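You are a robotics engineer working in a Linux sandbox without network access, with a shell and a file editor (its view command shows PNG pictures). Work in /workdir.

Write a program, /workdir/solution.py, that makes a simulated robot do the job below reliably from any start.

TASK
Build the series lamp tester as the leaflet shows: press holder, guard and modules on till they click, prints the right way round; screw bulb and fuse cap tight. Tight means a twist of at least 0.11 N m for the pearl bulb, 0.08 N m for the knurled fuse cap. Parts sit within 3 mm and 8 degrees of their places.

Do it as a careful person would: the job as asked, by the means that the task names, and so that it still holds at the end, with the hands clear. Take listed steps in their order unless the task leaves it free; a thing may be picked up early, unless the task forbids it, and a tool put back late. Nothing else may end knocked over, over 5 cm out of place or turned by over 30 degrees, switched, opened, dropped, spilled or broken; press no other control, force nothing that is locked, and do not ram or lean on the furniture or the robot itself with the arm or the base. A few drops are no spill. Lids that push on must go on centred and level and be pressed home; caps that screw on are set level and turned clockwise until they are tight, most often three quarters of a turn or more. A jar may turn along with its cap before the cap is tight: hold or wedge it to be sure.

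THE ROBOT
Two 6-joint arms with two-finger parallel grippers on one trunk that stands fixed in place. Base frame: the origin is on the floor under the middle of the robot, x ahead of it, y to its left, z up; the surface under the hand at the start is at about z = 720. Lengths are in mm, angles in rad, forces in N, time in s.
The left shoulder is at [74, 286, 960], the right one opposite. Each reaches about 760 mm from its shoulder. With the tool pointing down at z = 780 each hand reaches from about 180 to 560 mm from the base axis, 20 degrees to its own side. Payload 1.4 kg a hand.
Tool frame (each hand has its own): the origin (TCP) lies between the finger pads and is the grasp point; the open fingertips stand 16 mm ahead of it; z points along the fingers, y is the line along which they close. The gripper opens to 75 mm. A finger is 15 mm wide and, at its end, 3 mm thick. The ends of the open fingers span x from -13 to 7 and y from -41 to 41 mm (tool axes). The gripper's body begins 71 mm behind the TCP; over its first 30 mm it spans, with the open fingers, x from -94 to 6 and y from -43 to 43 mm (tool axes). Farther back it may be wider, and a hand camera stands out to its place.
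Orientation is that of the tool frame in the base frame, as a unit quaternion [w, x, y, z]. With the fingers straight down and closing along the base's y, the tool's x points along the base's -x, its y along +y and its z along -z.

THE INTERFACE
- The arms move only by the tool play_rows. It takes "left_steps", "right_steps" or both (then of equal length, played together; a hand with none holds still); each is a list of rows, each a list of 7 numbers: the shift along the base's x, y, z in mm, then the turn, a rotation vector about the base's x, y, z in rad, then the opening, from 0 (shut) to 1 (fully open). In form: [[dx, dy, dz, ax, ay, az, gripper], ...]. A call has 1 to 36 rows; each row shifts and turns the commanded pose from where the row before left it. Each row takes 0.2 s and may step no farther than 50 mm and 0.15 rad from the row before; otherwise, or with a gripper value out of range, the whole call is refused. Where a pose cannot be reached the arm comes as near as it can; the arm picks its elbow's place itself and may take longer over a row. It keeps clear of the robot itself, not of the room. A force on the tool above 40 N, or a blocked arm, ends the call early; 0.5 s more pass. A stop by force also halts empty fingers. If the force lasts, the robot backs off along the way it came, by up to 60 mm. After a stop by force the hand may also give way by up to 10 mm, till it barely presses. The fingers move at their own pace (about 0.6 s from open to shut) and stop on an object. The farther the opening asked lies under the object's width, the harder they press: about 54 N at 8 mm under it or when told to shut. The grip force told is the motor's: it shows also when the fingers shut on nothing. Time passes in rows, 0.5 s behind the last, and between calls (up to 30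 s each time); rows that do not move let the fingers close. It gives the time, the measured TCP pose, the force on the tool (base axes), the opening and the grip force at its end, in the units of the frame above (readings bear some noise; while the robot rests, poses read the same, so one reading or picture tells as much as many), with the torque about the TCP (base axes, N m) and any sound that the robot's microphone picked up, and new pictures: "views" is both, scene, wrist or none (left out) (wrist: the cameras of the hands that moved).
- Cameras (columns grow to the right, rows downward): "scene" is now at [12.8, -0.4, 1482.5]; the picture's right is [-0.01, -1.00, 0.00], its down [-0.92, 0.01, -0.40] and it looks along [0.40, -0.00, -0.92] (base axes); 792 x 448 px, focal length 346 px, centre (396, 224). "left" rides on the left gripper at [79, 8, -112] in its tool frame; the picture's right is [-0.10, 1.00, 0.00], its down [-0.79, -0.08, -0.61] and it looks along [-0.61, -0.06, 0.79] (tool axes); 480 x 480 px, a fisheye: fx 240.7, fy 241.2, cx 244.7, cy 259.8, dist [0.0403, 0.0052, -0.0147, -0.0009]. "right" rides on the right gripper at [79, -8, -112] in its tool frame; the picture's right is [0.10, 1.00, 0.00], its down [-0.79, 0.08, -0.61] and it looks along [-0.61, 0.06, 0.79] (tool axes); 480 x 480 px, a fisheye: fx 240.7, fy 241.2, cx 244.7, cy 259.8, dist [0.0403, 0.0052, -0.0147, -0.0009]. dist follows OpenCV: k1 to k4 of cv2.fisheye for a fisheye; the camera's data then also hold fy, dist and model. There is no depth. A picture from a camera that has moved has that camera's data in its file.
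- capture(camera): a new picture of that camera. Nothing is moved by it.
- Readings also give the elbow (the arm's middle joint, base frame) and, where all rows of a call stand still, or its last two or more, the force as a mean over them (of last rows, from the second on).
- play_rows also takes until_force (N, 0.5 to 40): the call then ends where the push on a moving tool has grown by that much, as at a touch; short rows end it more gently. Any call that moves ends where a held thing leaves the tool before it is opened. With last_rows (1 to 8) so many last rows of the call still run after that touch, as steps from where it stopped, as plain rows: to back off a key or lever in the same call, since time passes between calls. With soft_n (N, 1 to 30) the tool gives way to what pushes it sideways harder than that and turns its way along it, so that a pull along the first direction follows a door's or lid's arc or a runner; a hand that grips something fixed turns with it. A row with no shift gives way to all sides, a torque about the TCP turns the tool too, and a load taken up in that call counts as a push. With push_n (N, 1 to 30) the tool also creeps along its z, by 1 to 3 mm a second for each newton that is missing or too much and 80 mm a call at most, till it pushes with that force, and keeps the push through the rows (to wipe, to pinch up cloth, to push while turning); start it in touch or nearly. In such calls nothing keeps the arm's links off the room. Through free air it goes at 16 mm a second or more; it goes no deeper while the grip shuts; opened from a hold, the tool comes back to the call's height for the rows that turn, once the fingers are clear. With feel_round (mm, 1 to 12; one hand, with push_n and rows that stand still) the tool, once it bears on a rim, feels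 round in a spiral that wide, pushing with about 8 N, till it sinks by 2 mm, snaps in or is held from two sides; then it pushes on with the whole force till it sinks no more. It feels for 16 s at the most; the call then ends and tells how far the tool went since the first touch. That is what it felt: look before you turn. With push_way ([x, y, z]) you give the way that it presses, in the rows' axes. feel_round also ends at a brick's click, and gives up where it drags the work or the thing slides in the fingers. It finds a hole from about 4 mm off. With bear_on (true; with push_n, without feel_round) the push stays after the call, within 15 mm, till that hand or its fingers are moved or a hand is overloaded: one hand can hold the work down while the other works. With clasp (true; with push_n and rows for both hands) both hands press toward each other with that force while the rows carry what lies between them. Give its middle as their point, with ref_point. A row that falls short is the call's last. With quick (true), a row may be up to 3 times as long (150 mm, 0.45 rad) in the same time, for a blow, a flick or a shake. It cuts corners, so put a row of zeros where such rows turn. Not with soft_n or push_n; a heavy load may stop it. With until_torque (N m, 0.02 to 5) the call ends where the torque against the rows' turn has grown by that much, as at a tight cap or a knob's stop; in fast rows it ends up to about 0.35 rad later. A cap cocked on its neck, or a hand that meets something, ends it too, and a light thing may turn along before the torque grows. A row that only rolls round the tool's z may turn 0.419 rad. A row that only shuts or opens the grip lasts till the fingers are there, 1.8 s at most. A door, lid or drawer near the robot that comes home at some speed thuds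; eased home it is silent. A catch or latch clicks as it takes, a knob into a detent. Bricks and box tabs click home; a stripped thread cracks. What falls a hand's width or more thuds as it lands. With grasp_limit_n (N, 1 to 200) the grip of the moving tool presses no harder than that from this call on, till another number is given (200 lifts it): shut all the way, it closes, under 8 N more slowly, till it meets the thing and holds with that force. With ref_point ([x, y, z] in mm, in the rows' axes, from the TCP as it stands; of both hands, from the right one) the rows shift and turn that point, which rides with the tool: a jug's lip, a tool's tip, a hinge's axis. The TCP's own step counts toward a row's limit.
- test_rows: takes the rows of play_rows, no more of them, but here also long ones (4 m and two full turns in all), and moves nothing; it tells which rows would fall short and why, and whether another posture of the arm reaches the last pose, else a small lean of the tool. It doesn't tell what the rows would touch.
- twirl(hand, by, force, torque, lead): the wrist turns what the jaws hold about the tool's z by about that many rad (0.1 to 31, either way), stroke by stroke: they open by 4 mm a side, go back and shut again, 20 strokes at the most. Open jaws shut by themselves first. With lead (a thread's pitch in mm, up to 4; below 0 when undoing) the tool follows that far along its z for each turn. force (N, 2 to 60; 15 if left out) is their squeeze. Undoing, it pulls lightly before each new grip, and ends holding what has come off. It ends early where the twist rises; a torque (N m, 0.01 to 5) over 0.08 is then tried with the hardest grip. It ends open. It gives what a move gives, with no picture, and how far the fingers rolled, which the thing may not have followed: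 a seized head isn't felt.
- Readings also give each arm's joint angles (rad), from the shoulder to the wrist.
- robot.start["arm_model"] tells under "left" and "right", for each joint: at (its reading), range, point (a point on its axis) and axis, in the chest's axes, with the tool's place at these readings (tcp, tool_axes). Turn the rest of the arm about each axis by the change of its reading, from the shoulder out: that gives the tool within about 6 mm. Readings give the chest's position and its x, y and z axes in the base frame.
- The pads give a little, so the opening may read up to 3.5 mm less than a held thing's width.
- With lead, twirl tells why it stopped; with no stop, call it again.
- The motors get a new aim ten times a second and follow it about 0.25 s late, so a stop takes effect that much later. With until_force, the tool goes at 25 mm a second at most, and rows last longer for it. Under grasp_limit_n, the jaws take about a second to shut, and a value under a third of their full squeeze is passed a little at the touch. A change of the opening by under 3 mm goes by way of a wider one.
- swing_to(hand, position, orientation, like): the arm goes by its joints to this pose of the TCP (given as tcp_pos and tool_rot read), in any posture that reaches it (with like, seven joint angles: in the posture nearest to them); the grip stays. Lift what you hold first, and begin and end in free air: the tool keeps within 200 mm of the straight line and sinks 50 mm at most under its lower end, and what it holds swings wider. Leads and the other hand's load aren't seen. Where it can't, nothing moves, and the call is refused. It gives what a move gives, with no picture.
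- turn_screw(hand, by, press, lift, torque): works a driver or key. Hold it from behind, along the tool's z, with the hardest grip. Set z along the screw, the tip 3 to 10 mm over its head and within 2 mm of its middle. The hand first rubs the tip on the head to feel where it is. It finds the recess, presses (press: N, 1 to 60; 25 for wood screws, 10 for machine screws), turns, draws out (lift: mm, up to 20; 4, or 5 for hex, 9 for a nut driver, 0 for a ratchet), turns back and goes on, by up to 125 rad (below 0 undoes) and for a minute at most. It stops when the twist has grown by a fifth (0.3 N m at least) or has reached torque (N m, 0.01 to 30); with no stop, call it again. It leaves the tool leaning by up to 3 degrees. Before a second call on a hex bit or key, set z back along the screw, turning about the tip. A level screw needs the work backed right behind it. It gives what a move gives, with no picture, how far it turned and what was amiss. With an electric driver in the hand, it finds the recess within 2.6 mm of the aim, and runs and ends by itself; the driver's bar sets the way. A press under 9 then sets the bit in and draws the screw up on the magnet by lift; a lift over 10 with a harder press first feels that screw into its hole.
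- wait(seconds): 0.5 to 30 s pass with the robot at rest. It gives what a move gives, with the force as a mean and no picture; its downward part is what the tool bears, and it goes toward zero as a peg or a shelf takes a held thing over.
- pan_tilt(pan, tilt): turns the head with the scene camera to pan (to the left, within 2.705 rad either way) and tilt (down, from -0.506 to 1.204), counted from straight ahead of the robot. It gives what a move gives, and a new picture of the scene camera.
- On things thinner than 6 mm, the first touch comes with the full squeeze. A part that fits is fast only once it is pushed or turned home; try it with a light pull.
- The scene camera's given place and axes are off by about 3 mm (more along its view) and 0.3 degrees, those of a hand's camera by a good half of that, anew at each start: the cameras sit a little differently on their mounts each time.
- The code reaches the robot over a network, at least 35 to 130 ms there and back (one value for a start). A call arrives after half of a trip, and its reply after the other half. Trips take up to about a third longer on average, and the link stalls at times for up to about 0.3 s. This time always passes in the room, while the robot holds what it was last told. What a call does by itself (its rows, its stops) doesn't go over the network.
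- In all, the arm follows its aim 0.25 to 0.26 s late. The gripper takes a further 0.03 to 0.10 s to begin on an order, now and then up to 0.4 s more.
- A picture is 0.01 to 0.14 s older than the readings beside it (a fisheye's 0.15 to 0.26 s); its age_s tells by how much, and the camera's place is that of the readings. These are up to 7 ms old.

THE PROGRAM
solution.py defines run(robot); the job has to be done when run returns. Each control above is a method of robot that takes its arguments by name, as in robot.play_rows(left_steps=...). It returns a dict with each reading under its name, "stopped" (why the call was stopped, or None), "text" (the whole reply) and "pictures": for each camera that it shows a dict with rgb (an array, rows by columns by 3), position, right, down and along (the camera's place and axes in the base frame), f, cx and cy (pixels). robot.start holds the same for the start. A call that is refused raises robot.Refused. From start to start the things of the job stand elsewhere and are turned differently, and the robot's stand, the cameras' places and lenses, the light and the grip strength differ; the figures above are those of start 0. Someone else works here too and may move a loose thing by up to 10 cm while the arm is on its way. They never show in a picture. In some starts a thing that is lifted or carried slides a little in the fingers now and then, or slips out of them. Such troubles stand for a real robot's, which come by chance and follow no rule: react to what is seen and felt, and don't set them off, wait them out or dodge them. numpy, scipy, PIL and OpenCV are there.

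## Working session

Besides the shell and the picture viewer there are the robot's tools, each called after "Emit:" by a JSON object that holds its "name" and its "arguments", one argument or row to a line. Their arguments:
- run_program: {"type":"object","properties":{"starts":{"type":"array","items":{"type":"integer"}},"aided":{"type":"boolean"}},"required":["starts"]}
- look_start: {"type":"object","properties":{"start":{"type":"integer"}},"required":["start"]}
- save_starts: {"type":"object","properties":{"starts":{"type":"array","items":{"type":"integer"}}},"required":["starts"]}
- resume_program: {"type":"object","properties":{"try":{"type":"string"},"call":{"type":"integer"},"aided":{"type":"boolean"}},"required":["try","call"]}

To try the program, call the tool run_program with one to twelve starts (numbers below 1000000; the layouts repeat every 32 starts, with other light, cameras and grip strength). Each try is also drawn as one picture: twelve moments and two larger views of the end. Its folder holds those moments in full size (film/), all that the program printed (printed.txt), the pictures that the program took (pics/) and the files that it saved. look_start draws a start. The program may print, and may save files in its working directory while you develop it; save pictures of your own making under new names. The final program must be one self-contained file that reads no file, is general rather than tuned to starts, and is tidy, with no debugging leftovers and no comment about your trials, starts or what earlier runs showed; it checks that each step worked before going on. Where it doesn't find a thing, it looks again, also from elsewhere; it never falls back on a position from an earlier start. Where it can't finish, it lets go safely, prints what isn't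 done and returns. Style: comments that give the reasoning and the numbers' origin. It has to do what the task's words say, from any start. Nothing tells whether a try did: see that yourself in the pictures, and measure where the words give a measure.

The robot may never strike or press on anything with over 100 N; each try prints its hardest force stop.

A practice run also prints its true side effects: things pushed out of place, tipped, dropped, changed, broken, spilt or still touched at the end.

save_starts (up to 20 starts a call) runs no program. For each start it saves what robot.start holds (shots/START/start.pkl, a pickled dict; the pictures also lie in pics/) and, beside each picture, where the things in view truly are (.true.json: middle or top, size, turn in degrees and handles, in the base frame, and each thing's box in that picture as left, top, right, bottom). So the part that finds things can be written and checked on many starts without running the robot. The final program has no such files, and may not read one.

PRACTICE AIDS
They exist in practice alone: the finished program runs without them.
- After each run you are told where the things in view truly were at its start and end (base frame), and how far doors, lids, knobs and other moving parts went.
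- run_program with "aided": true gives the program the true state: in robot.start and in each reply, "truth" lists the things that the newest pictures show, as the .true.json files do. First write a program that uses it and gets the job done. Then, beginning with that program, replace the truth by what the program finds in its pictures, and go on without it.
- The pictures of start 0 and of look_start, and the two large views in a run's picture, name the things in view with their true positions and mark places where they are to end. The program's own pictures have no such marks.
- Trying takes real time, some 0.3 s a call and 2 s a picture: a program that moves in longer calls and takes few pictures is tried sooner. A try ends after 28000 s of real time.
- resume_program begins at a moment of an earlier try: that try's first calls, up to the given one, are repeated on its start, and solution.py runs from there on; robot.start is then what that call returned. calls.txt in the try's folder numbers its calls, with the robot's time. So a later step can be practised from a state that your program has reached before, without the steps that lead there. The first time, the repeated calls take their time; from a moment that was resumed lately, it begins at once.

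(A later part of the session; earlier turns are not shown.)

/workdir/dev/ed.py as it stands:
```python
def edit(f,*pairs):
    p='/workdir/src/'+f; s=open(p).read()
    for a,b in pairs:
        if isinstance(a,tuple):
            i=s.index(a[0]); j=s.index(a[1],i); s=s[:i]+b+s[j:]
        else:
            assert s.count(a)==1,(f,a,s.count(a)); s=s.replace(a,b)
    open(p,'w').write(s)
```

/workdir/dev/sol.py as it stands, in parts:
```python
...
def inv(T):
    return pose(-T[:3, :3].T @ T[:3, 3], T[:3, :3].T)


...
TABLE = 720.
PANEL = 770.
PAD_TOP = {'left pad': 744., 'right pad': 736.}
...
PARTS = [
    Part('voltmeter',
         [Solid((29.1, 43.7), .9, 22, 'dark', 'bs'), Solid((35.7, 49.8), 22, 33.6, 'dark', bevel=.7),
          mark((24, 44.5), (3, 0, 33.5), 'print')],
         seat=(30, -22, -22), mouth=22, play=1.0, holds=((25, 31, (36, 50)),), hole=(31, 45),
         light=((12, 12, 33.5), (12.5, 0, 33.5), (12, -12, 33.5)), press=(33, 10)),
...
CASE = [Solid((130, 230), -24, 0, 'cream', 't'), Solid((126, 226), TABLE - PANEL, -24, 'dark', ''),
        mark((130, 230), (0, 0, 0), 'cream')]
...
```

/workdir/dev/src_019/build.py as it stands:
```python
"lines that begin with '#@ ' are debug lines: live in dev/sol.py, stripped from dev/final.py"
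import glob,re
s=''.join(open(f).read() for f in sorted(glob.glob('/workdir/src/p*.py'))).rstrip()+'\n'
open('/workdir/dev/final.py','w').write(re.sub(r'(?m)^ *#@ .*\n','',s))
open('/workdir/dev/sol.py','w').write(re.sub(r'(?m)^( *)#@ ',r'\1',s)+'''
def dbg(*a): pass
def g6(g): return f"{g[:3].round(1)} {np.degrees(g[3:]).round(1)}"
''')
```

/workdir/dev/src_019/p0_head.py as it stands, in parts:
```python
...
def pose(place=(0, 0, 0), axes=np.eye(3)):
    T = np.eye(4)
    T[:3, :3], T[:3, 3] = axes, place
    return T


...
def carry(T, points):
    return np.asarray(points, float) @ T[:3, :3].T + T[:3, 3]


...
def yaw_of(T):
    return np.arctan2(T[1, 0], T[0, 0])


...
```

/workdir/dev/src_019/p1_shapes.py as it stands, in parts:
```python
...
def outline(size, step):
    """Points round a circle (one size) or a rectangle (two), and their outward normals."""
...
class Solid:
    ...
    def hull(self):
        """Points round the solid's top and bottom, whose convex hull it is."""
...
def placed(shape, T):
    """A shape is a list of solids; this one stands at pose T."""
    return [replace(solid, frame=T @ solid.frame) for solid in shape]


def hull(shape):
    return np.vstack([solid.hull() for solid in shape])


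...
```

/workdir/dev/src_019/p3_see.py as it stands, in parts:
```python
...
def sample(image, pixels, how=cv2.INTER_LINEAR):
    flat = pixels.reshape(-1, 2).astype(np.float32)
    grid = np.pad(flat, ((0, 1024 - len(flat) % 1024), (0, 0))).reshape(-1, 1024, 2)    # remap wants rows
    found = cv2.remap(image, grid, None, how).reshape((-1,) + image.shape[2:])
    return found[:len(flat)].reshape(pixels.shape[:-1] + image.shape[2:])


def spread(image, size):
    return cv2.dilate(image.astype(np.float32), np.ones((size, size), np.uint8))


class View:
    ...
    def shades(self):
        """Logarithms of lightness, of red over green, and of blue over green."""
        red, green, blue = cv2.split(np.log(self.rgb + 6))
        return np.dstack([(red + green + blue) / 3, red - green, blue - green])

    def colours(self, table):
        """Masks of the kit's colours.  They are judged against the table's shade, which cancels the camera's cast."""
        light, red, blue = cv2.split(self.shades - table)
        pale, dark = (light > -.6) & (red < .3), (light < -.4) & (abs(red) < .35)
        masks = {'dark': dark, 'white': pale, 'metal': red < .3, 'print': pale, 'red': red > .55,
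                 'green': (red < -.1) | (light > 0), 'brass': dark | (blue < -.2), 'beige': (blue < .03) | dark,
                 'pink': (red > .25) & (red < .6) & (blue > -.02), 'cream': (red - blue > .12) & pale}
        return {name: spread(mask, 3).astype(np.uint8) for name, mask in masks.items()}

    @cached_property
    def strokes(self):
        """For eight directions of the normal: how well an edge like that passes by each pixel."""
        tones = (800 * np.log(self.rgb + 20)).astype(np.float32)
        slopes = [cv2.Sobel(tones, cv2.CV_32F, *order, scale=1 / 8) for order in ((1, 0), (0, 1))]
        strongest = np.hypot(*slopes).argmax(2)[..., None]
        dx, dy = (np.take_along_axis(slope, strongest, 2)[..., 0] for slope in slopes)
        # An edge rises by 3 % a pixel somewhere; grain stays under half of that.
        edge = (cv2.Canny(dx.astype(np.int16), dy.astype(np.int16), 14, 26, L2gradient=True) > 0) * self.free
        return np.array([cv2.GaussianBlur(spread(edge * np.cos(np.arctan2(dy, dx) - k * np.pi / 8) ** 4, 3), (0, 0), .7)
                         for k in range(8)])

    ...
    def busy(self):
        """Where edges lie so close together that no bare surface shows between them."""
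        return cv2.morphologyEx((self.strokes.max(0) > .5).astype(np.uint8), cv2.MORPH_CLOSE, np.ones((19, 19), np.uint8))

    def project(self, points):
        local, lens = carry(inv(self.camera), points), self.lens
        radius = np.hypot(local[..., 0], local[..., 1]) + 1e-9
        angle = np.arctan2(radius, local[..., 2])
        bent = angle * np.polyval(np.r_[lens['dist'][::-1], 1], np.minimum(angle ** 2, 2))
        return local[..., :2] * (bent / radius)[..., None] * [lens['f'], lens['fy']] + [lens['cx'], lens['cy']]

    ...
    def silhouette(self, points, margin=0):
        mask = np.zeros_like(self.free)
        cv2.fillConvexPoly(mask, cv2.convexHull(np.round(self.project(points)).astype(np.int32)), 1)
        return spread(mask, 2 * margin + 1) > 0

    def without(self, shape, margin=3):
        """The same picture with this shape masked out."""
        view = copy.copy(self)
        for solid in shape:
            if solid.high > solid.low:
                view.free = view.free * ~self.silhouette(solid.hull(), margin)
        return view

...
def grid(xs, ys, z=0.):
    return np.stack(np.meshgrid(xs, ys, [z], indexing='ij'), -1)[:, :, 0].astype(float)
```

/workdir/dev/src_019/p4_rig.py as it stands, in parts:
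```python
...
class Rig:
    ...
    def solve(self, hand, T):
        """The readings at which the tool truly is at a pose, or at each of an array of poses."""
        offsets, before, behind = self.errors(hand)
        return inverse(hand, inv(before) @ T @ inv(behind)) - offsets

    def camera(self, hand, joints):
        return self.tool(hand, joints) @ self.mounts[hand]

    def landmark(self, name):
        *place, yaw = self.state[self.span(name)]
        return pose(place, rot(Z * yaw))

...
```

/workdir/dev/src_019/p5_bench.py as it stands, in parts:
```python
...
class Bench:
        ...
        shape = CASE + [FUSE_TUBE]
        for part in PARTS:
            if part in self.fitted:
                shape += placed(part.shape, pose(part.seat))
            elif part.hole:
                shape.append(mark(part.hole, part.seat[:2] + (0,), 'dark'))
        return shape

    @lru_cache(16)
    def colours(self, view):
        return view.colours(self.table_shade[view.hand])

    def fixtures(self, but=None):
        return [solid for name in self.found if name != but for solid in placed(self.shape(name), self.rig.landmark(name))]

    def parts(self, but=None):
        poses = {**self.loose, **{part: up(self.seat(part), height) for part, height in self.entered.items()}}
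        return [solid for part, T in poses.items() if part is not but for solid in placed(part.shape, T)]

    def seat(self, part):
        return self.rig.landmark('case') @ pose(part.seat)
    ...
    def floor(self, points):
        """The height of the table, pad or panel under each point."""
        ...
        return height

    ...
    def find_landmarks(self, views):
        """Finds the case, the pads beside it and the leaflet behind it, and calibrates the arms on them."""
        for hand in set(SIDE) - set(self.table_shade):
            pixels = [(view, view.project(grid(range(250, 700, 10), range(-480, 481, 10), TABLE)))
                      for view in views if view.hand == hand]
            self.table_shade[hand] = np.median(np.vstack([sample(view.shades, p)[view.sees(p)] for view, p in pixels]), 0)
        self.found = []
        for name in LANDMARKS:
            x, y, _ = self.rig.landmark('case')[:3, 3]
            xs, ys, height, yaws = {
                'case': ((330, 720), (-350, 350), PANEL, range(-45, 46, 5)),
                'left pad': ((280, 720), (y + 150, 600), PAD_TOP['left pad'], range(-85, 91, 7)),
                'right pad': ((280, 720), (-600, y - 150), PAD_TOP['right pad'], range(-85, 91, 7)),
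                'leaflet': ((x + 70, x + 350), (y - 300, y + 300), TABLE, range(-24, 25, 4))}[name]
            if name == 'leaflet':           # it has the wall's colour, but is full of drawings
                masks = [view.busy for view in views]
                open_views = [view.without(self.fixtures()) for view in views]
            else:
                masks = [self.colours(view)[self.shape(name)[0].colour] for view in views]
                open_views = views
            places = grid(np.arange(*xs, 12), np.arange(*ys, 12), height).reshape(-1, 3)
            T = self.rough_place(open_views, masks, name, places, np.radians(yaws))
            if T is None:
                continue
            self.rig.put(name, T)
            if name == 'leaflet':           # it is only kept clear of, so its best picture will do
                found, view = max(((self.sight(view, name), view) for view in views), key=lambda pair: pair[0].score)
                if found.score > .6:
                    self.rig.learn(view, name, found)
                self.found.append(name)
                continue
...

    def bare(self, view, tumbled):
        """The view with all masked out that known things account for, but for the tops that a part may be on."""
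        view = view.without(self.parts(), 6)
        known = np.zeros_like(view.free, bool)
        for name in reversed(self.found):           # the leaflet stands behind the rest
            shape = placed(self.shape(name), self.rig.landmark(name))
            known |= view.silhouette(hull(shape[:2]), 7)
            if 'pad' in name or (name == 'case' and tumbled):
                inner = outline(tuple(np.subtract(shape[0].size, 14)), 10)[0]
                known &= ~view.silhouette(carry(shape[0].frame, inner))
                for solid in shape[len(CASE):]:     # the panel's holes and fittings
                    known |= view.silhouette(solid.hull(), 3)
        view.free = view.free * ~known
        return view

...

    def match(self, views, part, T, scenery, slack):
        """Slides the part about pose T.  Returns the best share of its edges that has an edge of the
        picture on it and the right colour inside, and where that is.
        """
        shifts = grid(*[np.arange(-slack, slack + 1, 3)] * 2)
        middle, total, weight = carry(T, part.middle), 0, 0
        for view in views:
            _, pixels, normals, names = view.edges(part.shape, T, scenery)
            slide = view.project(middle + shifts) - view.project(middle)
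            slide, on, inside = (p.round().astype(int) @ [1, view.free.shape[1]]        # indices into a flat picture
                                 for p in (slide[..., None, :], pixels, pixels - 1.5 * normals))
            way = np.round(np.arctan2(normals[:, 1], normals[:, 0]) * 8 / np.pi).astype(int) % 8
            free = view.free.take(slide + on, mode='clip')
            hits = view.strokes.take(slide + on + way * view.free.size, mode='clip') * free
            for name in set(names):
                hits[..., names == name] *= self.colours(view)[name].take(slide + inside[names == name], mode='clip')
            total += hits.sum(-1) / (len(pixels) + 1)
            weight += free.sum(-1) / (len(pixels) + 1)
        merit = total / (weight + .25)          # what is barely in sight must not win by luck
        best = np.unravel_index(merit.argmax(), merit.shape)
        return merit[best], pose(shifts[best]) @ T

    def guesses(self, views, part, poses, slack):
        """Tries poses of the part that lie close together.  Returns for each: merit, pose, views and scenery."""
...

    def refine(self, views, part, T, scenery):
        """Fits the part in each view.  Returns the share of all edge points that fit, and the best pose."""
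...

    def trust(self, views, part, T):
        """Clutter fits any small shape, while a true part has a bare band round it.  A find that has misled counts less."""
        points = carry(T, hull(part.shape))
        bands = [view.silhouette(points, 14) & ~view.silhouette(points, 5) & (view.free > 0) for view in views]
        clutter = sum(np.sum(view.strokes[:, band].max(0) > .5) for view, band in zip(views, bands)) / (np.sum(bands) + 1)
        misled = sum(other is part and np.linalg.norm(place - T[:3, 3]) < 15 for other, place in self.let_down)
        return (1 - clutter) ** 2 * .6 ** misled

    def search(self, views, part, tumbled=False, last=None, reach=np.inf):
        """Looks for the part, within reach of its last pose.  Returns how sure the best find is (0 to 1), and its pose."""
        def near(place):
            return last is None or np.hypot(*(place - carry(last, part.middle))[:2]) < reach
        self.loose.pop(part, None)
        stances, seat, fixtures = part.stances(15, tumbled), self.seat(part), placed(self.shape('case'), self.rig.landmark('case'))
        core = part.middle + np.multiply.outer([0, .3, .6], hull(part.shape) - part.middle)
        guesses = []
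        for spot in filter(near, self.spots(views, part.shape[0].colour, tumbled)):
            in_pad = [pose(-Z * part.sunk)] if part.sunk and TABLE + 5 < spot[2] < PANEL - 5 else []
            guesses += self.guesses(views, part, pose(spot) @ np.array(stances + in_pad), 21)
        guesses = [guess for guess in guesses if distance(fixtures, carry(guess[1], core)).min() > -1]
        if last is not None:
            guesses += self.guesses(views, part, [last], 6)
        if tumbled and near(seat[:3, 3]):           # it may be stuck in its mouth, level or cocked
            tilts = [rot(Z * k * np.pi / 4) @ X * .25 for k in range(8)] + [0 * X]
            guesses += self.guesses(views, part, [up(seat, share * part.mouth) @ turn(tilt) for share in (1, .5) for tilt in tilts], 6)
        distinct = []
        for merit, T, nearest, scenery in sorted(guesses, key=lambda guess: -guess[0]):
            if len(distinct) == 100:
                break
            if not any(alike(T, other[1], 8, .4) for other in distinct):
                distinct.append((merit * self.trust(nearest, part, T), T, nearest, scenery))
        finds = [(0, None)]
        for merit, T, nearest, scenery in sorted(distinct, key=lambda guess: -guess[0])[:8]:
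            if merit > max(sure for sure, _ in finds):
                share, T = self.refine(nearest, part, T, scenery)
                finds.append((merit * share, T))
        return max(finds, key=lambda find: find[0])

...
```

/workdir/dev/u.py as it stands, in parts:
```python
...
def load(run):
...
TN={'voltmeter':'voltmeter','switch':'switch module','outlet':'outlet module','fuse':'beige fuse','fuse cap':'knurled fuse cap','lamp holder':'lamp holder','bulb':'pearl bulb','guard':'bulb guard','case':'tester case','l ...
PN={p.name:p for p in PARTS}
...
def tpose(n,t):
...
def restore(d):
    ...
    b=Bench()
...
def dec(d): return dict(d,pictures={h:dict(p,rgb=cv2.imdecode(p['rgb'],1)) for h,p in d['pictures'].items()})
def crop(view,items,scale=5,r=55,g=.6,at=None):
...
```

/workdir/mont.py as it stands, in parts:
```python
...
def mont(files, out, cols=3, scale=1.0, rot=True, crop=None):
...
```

```bash
cd /workdir/dev; export OPENBLAS_NUM_THREADS=1; cat > e2.py <<'E'
from ed import edit
edit('p3_see.py',
("""    return cv2.dilate(image.astype(np.float32), np.ones((size, size), np.uint8))
""","""    return cv2.dilate(image.astype(np.uint8), np.ones((size, size), np.uint8))
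"""),
("""        return {name: spread(mask, 3).astype(np.uint8) for name, mask in masks.items()}
""","""        return {name: spread(mask, 3) for name, mask in masks.items()}

    def stand_out(self, mask):
        \"\"\"For the pixels under the mask: how much (0 to 1) they differ from the plain surface that most of them show.\"\"\"
        v, u = np.array(np.nonzero(mask)) / 240 - 1
        terms = np.c_[u ** 0, u, v, u * u, u * v, v * v]            # the light changes slowly over the picture
        miss = shades = self.shades[mask] - np.median(self.shades[mask], 0)
        for scale in (2, 1.5, 1):
            weighed = terms / (1 + np.sum((miss / [.15, .04, .04] / scale) ** 2, 1, keepdims=True)) ** 2
            miss = shades - terms @ np.linalg.solve(weighed.T @ terms + np.eye(6), weighed.T @ shades)
        light, red, blue = miss.T
        # Grain tints a surface by 0.03 at most, and shadows darken it by up to 0.6.
        return np.clip(np.max([np.hypot(red, blue) / .035, light / .12, -light / .55], 0) - 1, 0, 1)
"""),
("how well an edge like that passes by each pixel.","how well (0 to 100) an edge like that passes by each pixel."),
("spread(edge * np.cos(","spread(100 * edge * np.cos("),
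("(self.strokes.max(0) > .5)","(self.strokes.max(0) > 50)"),
)
edit('p5_bench.py',
("""    @lru_cache(16)
    def colours(self, view):
        return view.colours(self.table_shade[view.hand])

""",""),
("""            xs, ys, height, yaws = {
                'case': ((330, 720), (-350, 350), PANEL, range(-45, 46, 5)),
                'left pad': ((280, 720), (y + 150, 600), PAD_TOP['left pad'], range(-85, 91, 7)),
                'right pad': ((280, 720), (-600, y - 150), PAD_TOP['right pad'], range(-85, 91, 7)),
                'leaflet': ((x + 70, x + 350), (y - 300, y + 300), TABLE, range(-24, 25, 4))}[name]
""","""            xs, ys, height, most = {'case': ((330, 720), (-350, 350), PANEL, 45),
                                    'left pad': ((280, 720), (y + 150, 600), PAD_TOP['left pad'], 45),
                                    'right pad': ((280, 720), (-600, y - 150), PAD_TOP['right pad'], 45),
                                    'leaflet': ((x + 70, x + 350), (y - 300, y + 300), TABLE, 24)}[name]
"""),
("self.colours(view)[self.shape(name)[0].colour] for","view.colours(self.table_shade[view.hand])[self.shape(name)[0].colour] for"),
("np.radians(yaws))\n","np.radians(np.arange(-most, most + 1, 4)))\n"),
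(("    def bare(self","    def match("),'''    @lru_cache(8)
    def study(self, view):
        """Masks of the view: where it shows the table, a pad or the panel, how much something stands out from
        those, and for each colour, where it may belong to a part.
        """
        table = grid(range(200, 761, 20), range(-580, 581, 20), TABLE)
        surface = view.silhouette(table[np.linalg.norm(table - view.camera[:3, 3], axis=-1) < 520]).astype(np.uint8)
        for number, name in enumerate(reversed(self.found), 2):     # the leaflet stands behind the rest
            shape = placed(self.shape(name), self.rig.landmark(name))
            surface[view.silhouette(hull(shape[:2]), 5)] = 0
            if name != 'leaflet':
                surface[view.silhouette(carry(shape[0].frame, outline(tuple(np.subtract(shape[0].size, 12)), 10)[0]))] = number
            for solid in shape[len(CASE):]:                         # the panel's holes and fittings
                surface[view.silhouette(solid.hull(), 3)] = 0
        surface *= view.free
        odd = np.zeros(surface.shape, np.float32)
        for number in set(np.unique(surface)) - {0}:
            odd[surface == number] = view.stand_out(surface == number)
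        possible = spread((odd > .3) | (surface == 0), 3)
        return surface > 0, odd, {name: mask * possible for name, mask in view.colours(self.table_shade[view.hand]).items()}

    def spots(self, views, colour):
        """Places 30 mm apart at which most views show something unknown of this colour."""
        points = grid(np.arange(210, 750, 3), np.arange(-570, 570, 3))
        points[..., 2] = self.floor(points)
        seen = filled = 0
        for view in views:
            plain, odd, colours = self.study(view)
            pixels = view.project(points + 6 * Z)
            clear = sample(view.without(self.parts(), 6).free * plain, pixels, cv2.INTER_NEAREST)
            seen += clear
            filled += clear * sample(spread(colours[colour] * (odd > .7), 5), pixels, cv2.INTER_NEAREST)
        active = filled > .7 * seen
        tiles, counts = np.unique(np.c_[np.argwhere(active) // 10, points[active][:, 2]], axis=0, return_counts=True)
        return [np.r_[points[int(i) * 10, int(j) * 10, :2] + 13.5, z] for i, j, z in tiles[counts > 2]]

'''),
("self.colours(view)[name].take","self.study(view)[2][name].take"),
("total += hits.sum(-1) / (len","total += hits.sum(-1) / 100 / (len"),
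(("    def trust(self","    def search("),'''    def figure(self, views, part, T):
        sums = np.zeros((2, 2))
        for view in views:
            plain, odd, _ = self.study(view)
            body = np.any([view.silhouette(solid.hull()) for solid in placed(part.shape, T)], 0)
            band = spread(body, 25) > spread(body, 7)
            plain = plain & (view.without(self.parts()).free > 0)
            sums += [(odd[mask & plain].sum(), np.sum(mask & plain)) for mask in (body, band)] / np.array([[body.sum() + 1], [band.sum() + 1]])
        return sums

    def trust(self, views, part, T):
        """Clutter fits any small shape, while a true part has a bare band round it.  A find that has misled counts less."""
        (fill, area), (spill, ring) = self.figure(views, part, T)
        misled = sum(other is part and np.linalg.norm(place - T[:3, 3]) < 15 for other, place in self.let_down)
        return (fill + .1) / (area + .2) * (1 - (spill + .02) / (ring + .1)) ** 2 * .6 ** misled

'''),
("self.spots(views, part.shape[0].colour, tumbled)","self.spots(views, part.shape[0].colour)"),
)
E
python3 e2.py && python3 ../src/build.py; grep -n "spread(" ../src/*.py | cut -c1-170
cat > n1.py <<'E'
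"features of true poses in close looks"
from u import *
D=pickle.load(open('close.pkl','rb'))
def truepose(b,tr,n):
    return b.rig.landmark('case')@inv(tpose('case',tr['tester case']))@tpose(n,tr[TN[n]])
if __name__=='__main__':
  R=[]
  for d in D:
    n=d['want']; p=PN[n]; t=d['truth'][TN[n]]
    if t['tilt']>2: continue
    b,v=restore(dec(d)); T=truepose(b,d['truth'],n); b.loose.pop(p)
    g=b.guesses([v],p,[T],6)
    if not g: print('hidden',d['run'],d['k'],n); continue
    m,T,vs,sc=g[0]; share,T2=b.refine(vs,p,T,sc); m2=b.match(vs,p,T2,sc,0)[0]; (f,a),(s,r)=b.figure(vs,p,T2)
    sp=[q for q in b.spots([v],p.shape[0].colour) if abs(q-T2[:3,3])[:2].max()<22]
    R.append((n,d['run'],d['k'],m,m2,share,f/(a+1e-9),a,s/(r+1e-9),r,b.trust(vs,p,T2),len(sp)))
  for r in sorted(R): print(*r[:3],'m %.2f %.2f share %.2f fill %.2f/%.2f spill %.2f/%.2f trust %.2f spots %d'%r[3:])
E
time python3 n1.py
```

```text
../src/p3_see.py:28:def spread(image, size):
../src/p3_see.py:60:        return {name: spread(mask, 3) for name, mask in masks.items()}
../src/p3_see.py:83:        return np.array([cv2.GaussianBlur(spread(100 * edge * np.cos(np.arctan2(dy, dx) - k * np.pi / 8) ** 4, 3), (0, 0), .7)
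../src/p3_see.py:108:        return spread(mask, 2 * margin + 1) > 0
../src/p5_bench.py:145:        possible = spread((odd > .3) | (surface == 0), 3)
../src/p5_bench.py:158:            filled += clear * sample(spread(colours[colour] * (odd > .7), 5), pixels, cv2.INTER_NEAREST)
../src/p5_bench.py:209:            band = spread(body, 25) > spread(body, 7)
hidden 018_start41 236 bulb
hidden 018_start41 239 outlet
hidden 018_start41 262 bulb
bulb 018_start32 305 m 0.47 0.56 share 0.64 fill 0.81/1.00 spill 0.00/0.85 trust 0.72 spots 1
bulb 018_start34 422 m 0.62 0.64 share 0.72 fill 0.94/1.00 spill 0.00/1.00 trust 0.84 spots 2
bulb 018_start45 406 m 0.50 0.53 share 0.67 fill 0.89/0.98 spill 0.02/0.63 trust 0.75 spots 1
bulb 018_start51 332 m 0.53 0.76 share 0.88 fill 0.98/1.00 spill 0.00/1.00 trust 0.87 spots 1
bulb 019_start68 294 m 0.50 0.57 share 0.73 fill 0.88/1.00 spill 0.00/1.00 trust 0.79 spots 2
bulb 019_start69 110 m 0.48 0.50 share 0.58 fill 0.87/1.00 spill 0.01/1.00 trust 0.77 spots 2
bulb 019_start70 71 m 0.61 0.62 share 0.72 fill 0.91/1.00 spill 0.00/1.00 trust 0.81 spots 2
fuse 016_start2 21 m 0.49 0.56 share 0.83 fill 0.88/0.99 spill 0.00/1.00 trust 0.79 spots 1
fuse 016_start4 50 m 0.32 0.42 share 0.83 fill 0.77/0.99 spill 0.00/1.00 trust 0.70 spots 2
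fuse 018_start32 160 m 0.28 0.36 share 0.83 fill 0.71/1.00 spill 0.03/0.91 trust 0.62 spots 1
fuse 018_start34 114 m 0.62 0.58 share 0.63 fill 0.84/0.99 spill 0.00/1.00 trust 0.76 spots 2
fuse 018_start43 127 m 0.55 0.57 share 0.83 fill 0.68/1.00 spill 0.00/1.00 trust 0.63 spots 1
fuse 018_start45 117 m 0.60 0.65 share 0.79 fill 0.77/0.99 spill 0.00/1.00 trust 0.70 spots 2
fuse 018_start46 125 m 0.48 0.51 share 0.83 fill 0.84/0.99 spill 0.00/1.00 trust 0.75 spots 2
fuse 018_start51 123 m 0.34 0.45 share 0.83 fill 0.81/0.99 spill 0.00/1.00 trust 0.73 spots 1
fuse 018_start59 95 m 0.63 0.69 share 0.74 fill 0.80/0.99 spill 0.00/1.00 trust 0.72 spots 1
fuse 019_start75 26 m 0.27 0.30 share 0.83 fill 0.65/1.00 spill 0.02/0.78 trust 0.58 spots 2
fuse 019_start75 47 m 0.29 0.33 share 0.83 fill 0.65/1.00 spill 0.03/0.81 trust 0.57 spots 2
fuse 019_start75 68 m 0.32 0.34 share 0.83 fill 0.63/1.00 spill 0.01/0.78 trust 0.58 spots 2
fuse 019_start75 90 m 0.31 0.34 share 0.83 fill 0.67/1.00 spill 0.03/0.80 trust 0.58 spots 2
fuse 019_start85 25 m 0.43 0.53 share 0.83 fill 0.79/0.99 spill 0.00/1.00 trust 0.71 spots 2
fuse 019_start85 79 m 0.62 0.69 share 0.71 fill 0.72/0.58 spill 0.11/0.41 trust 0.50 spots 1
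fuse 019_start85 101 m 0.64 0.60 share 0.83 fill 0.53/0.33 spill 0.46/0.36 trust 0.18 spots 1
fuse cap 016_start2 76 m 0.74 0.75 share 0.80 fill 0.82/1.00 spill 0.00/1.00 trust 0.73 spots 1
fuse cap 016_start4 199 m 0.62 0.72 share 0.80 fill 0.85/1.00 spill 0.00/1.00 trust 0.76 spots 2
fuse cap 018_start32 186 m 0.64 0.74 share 0.80 fill 0.86/1.00 spill 0.07/0.71 trust 0.68 spots 1
fuse cap 018_start34 155 m 0.55 0.72 share 0.80 fill 0.86/1.00 spill 0.00/1.00 trust 0.77 spots 1
fuse cap 018_start43 154 m 0.56 0.75 share 0.80 fill 0.88/1.00 spill 0.03/0.74 trust 0.74 spots 2
fuse cap 018_start43 175 m 0.63 0.75 share 0.77 fill 0.90/1.00 spill 0.00/1.00 trust 0.80 spots 4
fuse cap 018_start45 166 m 0.72 0.73 share 0.81 fill 0.79/1.00 spill 0.00/1.00 trust 0.71 spots 2
fuse cap 018_start46 191 m 0.58 0.62 share 0.68 fill 0.77/0.51 spill 0.05/0.81 trust 0.60 spots 2
fuse cap 018_start46 214 m 0.52 0.64 share 0.65 fill 0.75/0.50 spill 0.05/0.81 trust 0.59 spots 2
fuse cap 018_start46 237 m 0.51 0.54 share 0.56 fill 0.68/0.53 spill 0.06/0.82 trust 0.54 spots 2
fuse cap 018_start46 261 m 0.55 0.60 share 0.66 fill 0.76/0.50 spill 0.07/0.81 trust 0.58 spots 2
fuse cap 018_start46 284 m 0.46 0.48 share 0.56 fill 0.63/0.51 spill 0.05/0.82 trust 0.52 spots 2
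fuse cap 018_start46 307 m 0.64 0.66 share 0.69 fill 0.75/0.50 spill 0.08/0.81 trust 0.56 spots 2
fuse cap 018_start46 331 m 0.53 0.56 share 0.57 fill 0.72/0.52 spill 0.07/0.82 trust 0.55 spots 2
fuse cap 018_start46 354 m 0.48 0.55 share 0.58 fill 0.69/0.52 spill 0.06/0.82 trust 0.54 spots 2
fuse cap 018_start51 160 m 0.63 0.65 share 0.70 fill 0.84/0.58 spill 0.00/0.76 trust 0.72 spots 2
fuse cap 018_start59 166 m 0.69 0.72 share 0.73 fill 0.85/1.00 spill 0.05/0.98 trust 0.69 spots 4
guard 016_start3 145 m 0.66 0.70 share 0.86 fill 0.84/0.89 spill 0.00/0.89 trust 0.75 spots 2
guard 018_start32 375 m 0.61 0.68 share 0.80 fill 0.86/0.86 spill 0.01/0.93 trust 0.75 spots 4
guard 018_start34 485 m 0.65 0.64 share 0.88 fill 0.87/0.87 spill 0.04/0.89 trust 0.72 spots 4
guard 018_start45 478 m 0.65 0.69 share 0.75 fill 0.86/0.90 spill 0.02/0.85 trust 0.74 spots 2
guard 018_start51 403 m 0.65 0.68 share 0.90 fill 0.87/0.84 spill 0.01/0.90 trust 0.75 spots 4
guard 019_start68 391 m 0.53 0.66 share 0.84 fill 0.84/0.85 spill 0.01/0.92 trust 0.74 spots 1
guard 019_start70 161 m 0.66 0.68 share 0.80 fill 0.85/0.85 spill 0.00/0.92 trust 0.74 spots 2
lamp holder 016_start3 21 m 0.59 0.64 share 0.74 fill 1.00/0.90 spill 0.00/0.88 trust 0.87 spots 2
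lamp holder 018_start32 268 m 0.62 0.71 share 0.83 fill 1.00/1.00 spill 0.00/0.78 trust 0.87 spots 4
lamp holder 018_start34 227 m 0.54 0.64 share 0.77 fill 1.00/1.00 spill 0.00/0.87 trust 0.88 spots 2
lamp holder 018_start34 250 m 0.63 0.64 share 0.85 fill 1.00/1.00 spill 0.01/0.78 trust 0.85 spots 2
lamp holder 018_start34 273 m 0.42 0.68 share 0.83 fill 1.00/1.00 spill 0.00/0.72 trust 0.87 spots 2
lamp holder 018_start34 296 m 0.47 0.60 share 0.73 fill 1.00/0.96 spill 0.00/0.84 trust 0.88 spots 4
lamp holder 018_start34 333 m 0.34 0.66 share 0.82 fill 0.99/1.00 spill 0.00/1.00 trust 0.88 spots 2
lamp holder 018_start34 358 m 0.62 0.64 share 0.82 fill 0.96/1.00 spill 0.04/0.91 trust 0.79 spots 2
lamp holder 018_start34 381 m 0.64 0.68 share 0.79 fill 0.99/1.00 spill 0.00/0.96 trust 0.87 spots 2
lamp holder 018_start43 260 m 0.56 0.67 share 0.72 fill 0.98/0.88 spill 0.06/0.92 trust 0.77 spots 2
lamp holder 018_start43 284 m 0.61 0.66 share 0.88 fill 1.00/1.00 spill 0.03/1.00 trust 0.84 spots 1
lamp holder 018_start45 244 m 0.69 0.70 share 0.77 fill 0.99/0.86 spill 0.00/0.90 trust 0.85 spots 1
lamp holder 018_start45 329 m 0.60 0.64 share 0.74 fill 0.95/1.00 spill 0.02/1.00 trust 0.81 spots 2
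lamp holder 018_start51 230 m 0.61 0.68 share 0.90 fill 1.00/1.00 spill 0.00/0.78 trust 0.88 spots 4
lamp holder 019_start68 26 m 0.64 0.65 share 0.88 fill 1.00/0.95 spill 0.08/0.64 trust 0.74 spots 2
lamp holder 019_start68 28 m 0.63 0.67 share 0.85 fill 1.00/1.00 spill 0.00/0.89 trust 0.88 spots 2
lamp holder 019_start68 30 m 0.62 0.64 share 0.82 fill 1.00/1.00 spill 0.08/0.80 trust 0.75 spots 2
lamp holder 019_start69 25 m 0.57 0.63 share 0.78 fill 1.00/1.00 spill 0.00/0.89 trust 0.88 spots 4
lamp holder 019_start69 55 m 0.58 0.59 share 0.84 fill 0.97/0.81 spill 1.00/0.75 trust 0.01 spots 4
lamp holder 019_start69 78 m 0.58 0.68 share 0.82 fill 1.00/0.83 spill 0.00/0.78 trust 0.86 spots 4
lamp holder 019_start70 25 m 0.69 0.70 share 0.83 fill 1.00/1.00 spill 0.00/0.90 trust 0.88 spots 1
outlet 016_start1 79 m 0.61 0.68 share 0.92 fill 0.99/1.00 spill 0.01/0.84 trust 0.86 spots 1
outlet 018_start32 120 m 0.58 0.57 share 0.92 fill 0.98/0.85 spill 0.00/0.92 trust 0.85 spots 3
outlet 018_start34 87 m 0.45 0.55 share 0.93 fill 0.98/0.84 spill 0.00/0.91 trust 0.85 spots 2
outlet 018_start41 84 m 0.47 0.54 share 0.93 fill 0.99/1.00 spill 0.01/0.84 trust 0.86 spots 2
outlet 018_start41 108 m 0.41 0.38 share 0.81 fill 0.97/0.85 spill 0.01/0.55 trust 0.82 spots 1
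outlet 018_start41 137 m 0.39 0.38 share 0.82 fill 0.96/0.99 spill 0.01/0.53 trust 0.82 spots 1
outlet 018_start41 162 m 0.38 0.37 share 0.84 fill 0.96/0.98 spill 0.01/0.55 trust 0.82 spots 1
outlet 018_start41 211 m 0.39 0.39 share 0.82 fill 0.97/1.00 spill 0.02/0.54 trust 0.80 spots 2
outlet 018_start43 92 m 0.46 0.66 share 0.94 fill 0.99/1.00 spill 0.02/0.92 trust 0.84 spots 2
outlet 018_start45 95 m 0.45 0.67 share 0.90 fill 0.99/1.00 spill 0.00/0.98 trust 0.88 spots 1
outlet 018_start46 98 m 0.62 0.63 share 0.92 fill 0.99/1.00 spill 0.00/0.88 trust 0.87 spots 4
outlet 018_start51 96 m 0.43 0.65 share 0.74 fill 1.00/1.00 spill 0.01/0.99 trust 0.86 spots 2
outlet 018_start59 69 m 0.46 0.69 share 0.93 fill 1.00/1.00 spill 0.00/0.98 trust 0.88 spots 1
switch 016_start1 41 m 0.53 0.62 share 0.84 fill 0.97/1.00 spill 0.11/0.84 trust 0.70 spots 2
switch 018_start32 78 m 0.47 0.53 share 0.82 fill 0.96/0.97 spill 0.10/0.82 trust 0.69 spots 4
switch 018_start34 38 m 0.42 0.53 share 0.85 fill 0.95/1.00 spill 0.03/0.74 trust 0.79 spots 2
switch 018_start41 60 m 0.40 0.47 share 0.80 fill 0.94/0.88 spill 0.09/0.68 trust 0.69 spots 4
switch 018_start43 72 m 0.45 0.62 share 0.86 fill 0.98/0.95 spill 0.06/0.83 trust 0.77 spots 2
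switch 018_start45 67 m 0.56 0.58 share 0.84 fill 0.95/1.00 spill 0.05/0.72 trust 0.76 spots 2
switch 018_start46 50 m 0.52 0.53 share 0.84 fill 0.96/1.00 spill 0.02/0.73 trust 0.81 spots 2
switch 018_start51 65 m 0.58 0.57 share 0.84 fill 0.97/0.97 spill 0.01/0.76 trust 0.84 spots 1
switch 018_start59 46 m 0.58 0.59 share 0.83 fill 0.96/1.00 spill 0.05/0.73 trust 0.76 spots 2
voltmeter 016_start1 21 m 0.67 0.74 share 0.87 fill 0.98/1.00 spill 0.00/0.93 trust 0.86 spots 4
voltmeter 016_start4 21 m 0.49 0.60 share 0.85 fill 0.98/0.86 spill 0.00/0.92 trust 0.85 spots 4
voltmeter 018_start32 21 m 0.65 0.67 share 0.86 fill 0.94/0.99 spill 0.07/0.81 trust 0.73 spots 2
voltmeter 018_start32 36 m 0.64 0.69 share 0.86 fill 0.93/1.00 spill 0.10/0.91 trust 0.67 spots 2
voltmeter 018_start34 21 m 0.60 0.64 share 0.85 fill 0.96/0.83 spill 0.07/0.93 trust 0.72 spots 2
voltmeter 018_start41 22 m 0.42 0.52 share 0.86 fill 0.95/0.71 spill 0.10/0.67 trust 0.67 spots 2
voltmeter 018_start43 21 m 0.70 0.74 share 0.87 fill 0.96/0.90 spill 0.14/0.71 trust 0.64 spots 2
voltmeter 018_start43 35 m 0.64 0.66 share 0.93 fill 0.94/1.00 spill 0.11/1.00 trust 0.68 spots 2
voltmeter 018_start45 22 m 0.64 0.71 share 0.89 fill 0.88/0.83 spill 0.25/0.83 trust 0.46 spots 1
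voltmeter 018_start45 39 m 0.65 0.71 share 0.87 fill 0.92/1.00 spill 0.04/1.00 trust 0.76 spots 2
voltmeter 018_start46 23 m 0.66 0.76 share 0.94 fill 0.87/1.00 spill 0.00/1.00 trust 0.78 spots 2
voltmeter 018_start51 21 m 0.68 0.71 share 0.85 fill 0.92/1.00 spill 0.04/1.00 trust 0.76 spots 4
voltmeter 018_start51 37 m 0.63 0.71 share 0.86 fill 0.89/1.00 spill 0.00/1.00 trust 0.79 spots 4
voltmeter 018_start59 21 m 0.62 0.72 share 0.88 fill 0.93/1.00 spill 0.09/0.93 trust 0.70 spots 4
real	0m31.275s
user	0m31.107s
sys	0m0.681s
```

```bash
cd /workdir/dev; export OPENBLAS_NUM_THREADS=1; cat > n2.py <<'E'
"false candidates in close looks"
from u import *
from multiprocessing import Pool
cv2.setNumThreads(1)
D=pickle.load(open('close.pkl','rb'))
def one(i):
    d=D[i]; out=[]
    if d['run']=='018_start41' and d['k']>100 or (d['run'],d['k'])==('019_start69',55): return out
    b,v=restore(dec(d)); W=PN[d['want']]; last=b.loose[W]; C=b.rig.landmark('case')@inv(tpose('case',d['truth']['tester case']))
    rnd=np.random.RandomState(i); real=b.refine; keep=dict(b.loose)
    for p in [PN['fuse'],PN['fuse cap']]+[PARTS[k] for k in rnd.choice([0,1,2,5,6,7],2,False)]:
        if p in b.fitted: b.fitted=b.fitted
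        tumbled=rnd.rand()<.35; masked=rnd.rand()<.6
        b.loose=dict(keep)
        if not masked: b.loose.pop(W)
        tc=carry(C,d['truth'][TN[p.name]]['centre']) if TN[p.name] in d['truth'] else np.zeros(3)
        def refine(vs,part,T,sc):
            share,T2=real(vs,part,T,sc); (f,a),(s,r)=b.figure(vs,part,T2)
            out.append(dict(i=i,n=p.name,tumbled=tumbled,masked=masked,T=T2,err=np.linalg.norm(carry(T2,p.middle)-tc),share=share,m=b.match(vs,part,T2,sc,0)[0],f=f,a=a,s=s,r=r))
            return 0.3*share,T2
        b.refine=refine
        b.search([v],p,tumbled,last@pose(W.middle-p.middle),140)
    return out
if __name__=='__main__':
    R=sum(Pool(2).map(one,range(0,len(D),2),1),[]); pickle.dump(R,open('neg.pkl','wb')); print(len(R))
E
time timeout 570 python3 n2.py
```

```text
1285
real	2m9.692s
user	4m8.195s
sys	0m0.579s
```

```bash
cd /workdir/dev; export OPENBLAS_NUM_THREADS=1; cat > n3.py <<'E'
from u import *
D=pickle.load(open('close.pkl','rb')); R=pickle.load(open('neg.pkl','rb'))
for r in R: r['t']=(r['f']+.1)/(r['a']+.2)*(1-(r['s']+.02)/(r['r']+.1))**2; r['sure']=r['t']*r['m']*r['share']
N=sorted([r for r in R if r['err']>16],key=lambda r:-r['sure']); seen=set(); ims=[]
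for r in N:
    if (r['i'],r['n']) in seen: continue
    seen.add((r['i'],r['n'])); d=D[r['i']]
    print(len(ims),d['run'],d['k'],r['n'],'T'*r['tumbled'],'M'*r['masked'],'sure %.2f m %.2f share %.2f fill %.2f/%.2f spill %.2f/%.2f'%(r['sure'],r['m'],r['share'],r['f']/(r['a']+1e-9),r['a'],r['s']/(r['r']+1e-9),r['r']))
    b,v=restore(dec(d)); ims.append(crop(v,[(PN[r['n']].shape,r['T'])],scale=3,r=45))
    if len(ims)==24: break
mont(ims,'/workdir/v/a.png',6)
E
python3 n3.py
```

```text
0 018_start41 60 switch   sure 0.24 m 0.50 share 0.68 fill 0.99/0.89 spill 0.10/0.68
1 018_start34 227 bulb   sure 0.22 m 0.52 share 0.60 fill 1.00/1.00 spill 0.10/0.91
2 018_start46 50 switch  M sure 0.22 m 0.59 share 0.45 fill 1.00/1.00 spill 0.02/0.72
3 018_start32 268 fuse cap T M sure 0.20 m 0.46 share 0.52 fill 0.94/1.00 spill 0.00/1.00
4 018_start34 485 fuse cap T  sure 0.19 m 0.48 share 0.53 fill 0.83/1.00 spill 0.00/1.00
5 018_start32 268 bulb   sure 0.16 m 0.69 share 0.62 fill 1.00/1.00 spill 0.39/0.81
6 018_start34 38 switch T M sure 0.16 m 0.46 share 0.54 fill 0.94/1.00 spill 0.15/0.70
7 018_start43 260 fuse cap  M sure 0.15 m 0.47 share 0.36 fill 0.96/1.00 spill 0.00/1.00
8 019_start68 30 bulb   sure 0.13 m 0.44 share 0.62 fill 1.00/1.00 spill 0.27/0.98
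9 019_start70 25 guard  M sure 0.13 m 0.49 share 0.46 fill 0.80/0.69 spill 0.10/0.57
10 018_start45 39 switch  M sure 0.13 m 0.47 share 0.64 fill 0.61/0.07 spill 0.08/0.66
11 018_start34 333 switch T M sure 0.12 m 0.52 share 0.54 fill 0.44/0.14 spill 0.02/0.41
12 018_start34 227 fuse cap T  sure 0.12 m 0.42 share 0.43 fill 0.73/1.00 spill 0.00/1.00
13 019_start85 101 switch T M sure 0.11 m 0.52 share 0.69 fill 0.96/0.68 spill 0.45/0.34
14 019_start69 110 bulb T M sure 0.11 m 0.38 share 0.47 fill 0.88/1.00 spill 0.11/1.00
15 018_start59 313 fuse cap T M sure 0.11 m 0.40 share 0.58 fill 0.00/0.00 spill 0.00/0.48
16 019_start75 26 voltmeter T M sure 0.11 m 0.35 share 0.47 fill 0.87/1.00 spill 0.10/0.86
17 019_start70 25 fuse cap   sure 0.11 m 0.35 share 0.42 fill 0.87/0.51 spill 0.00/0.77
18 018_start45 39 outlet   sure 0.10 m 0.31 share 0.65 fill 0.94/1.00 spill 0.23/1.00
19 018_start34 273 fuse cap T M sure 0.10 m 0.38 share 0.48 fill 0.86/0.12 spill 0.03/0.47
20 018_start45 329 bulb  M sure 0.10 m 0.46 share 0.50 fill 0.00/0.00 spill 0.04/0.56
21 018_start46 125 fuse cap  M sure 0.10 m 0.48 share 0.49 fill 0.73/0.30 spill 0.19/0.32
22 019_start85 25 outlet T  sure 0.10 m 0.35 share 0.58 fill 0.55/0.39 spill 0.03/0.54
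23 018_start59 21 outlet   sure 0.09 m 0.34 share 0.60 fill 0.95/1.00 spill 0.29/0.98
```

View /workdir/v/a.png

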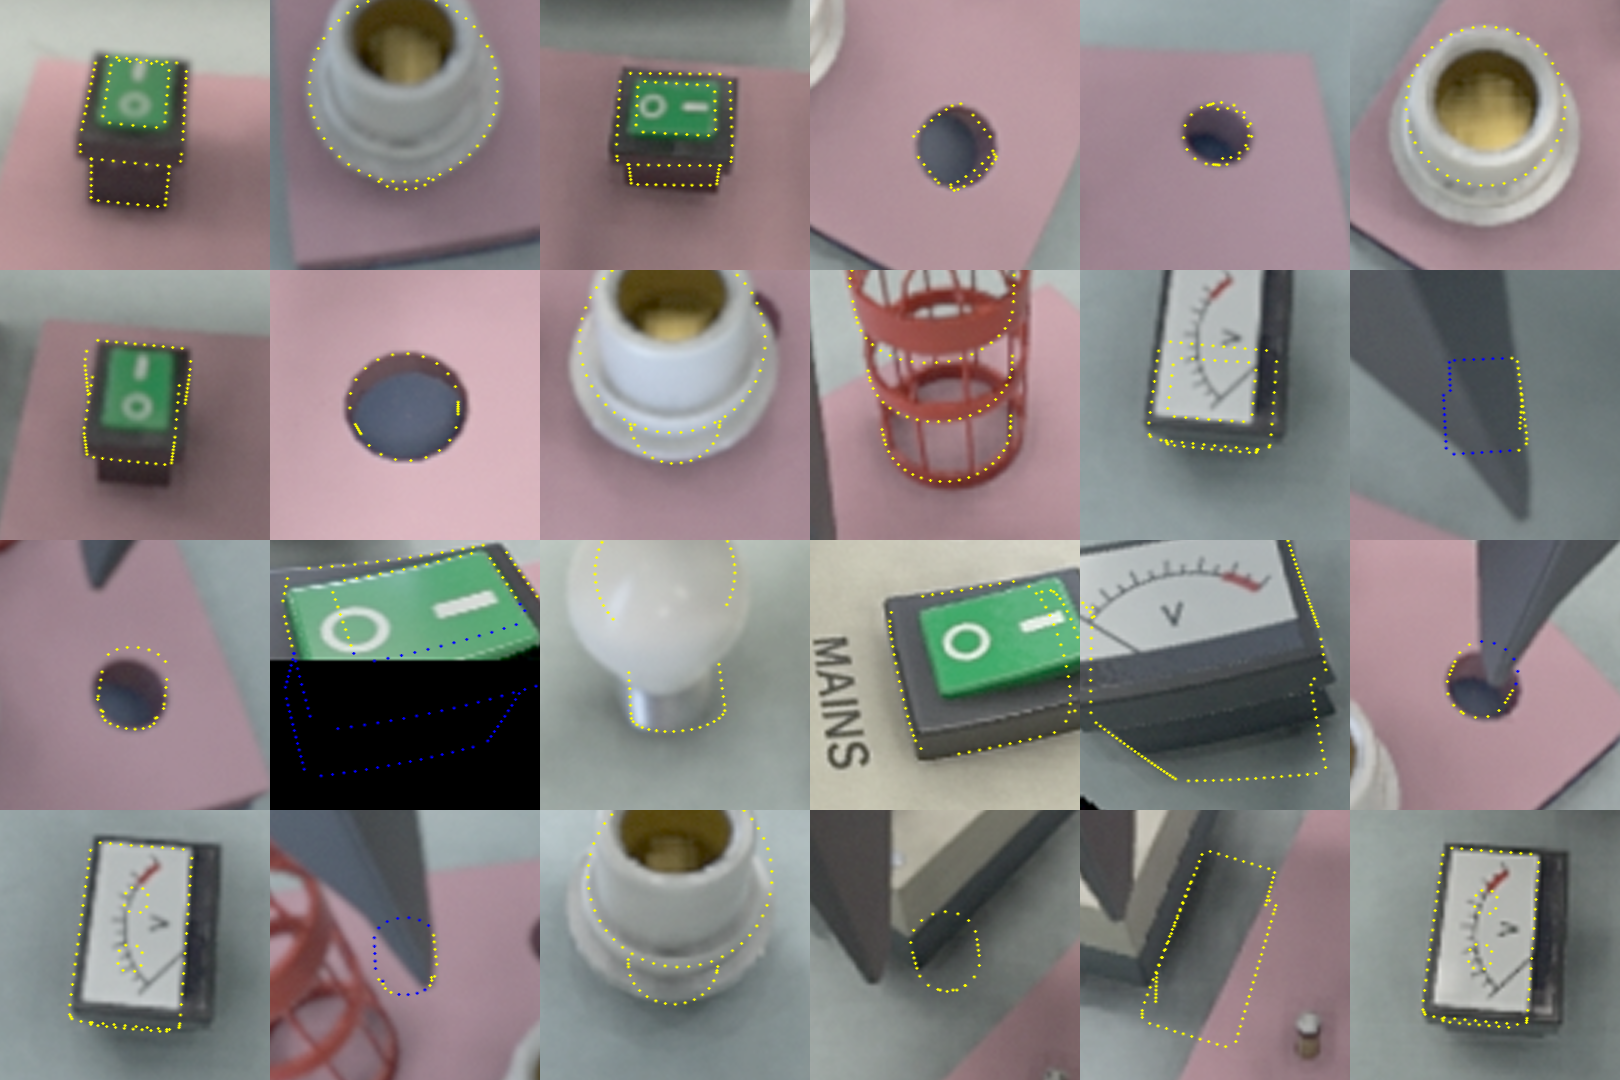

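```bash
cd /workdir/dev; export OPENBLAS_NUM_THREADS=1; cat > n4.py <<'E'
from u import *
D=pickle.load(open('close.pkl','rb')); ims=[]; seen=set()
for want,pad in (('guard','left pad'),('fuse cap','right pad')):
  for d in D:
    if (d['want']!=want if pad=='left pad' else d['want']!='outlet') or (d['run'],pad) in seen or d['run']<'017': continue
    seen.add((d['run'],pad)); b,v=restore(dec(d)); T=b.rig.landmark(pad)
    if abs(yaw_of(T))>1: continue
    P=carry(T,grid(np.arange(100,-100,-1),np.arange(100,-100,-1)))
    ims.append(sample(v.lens['rgb'][...,::-1].copy(),v.project(P)))
mont(ims,'/workdir/v/a.png',7,rot=False)
E
python3 n4.py
```

```text
(no output)
```

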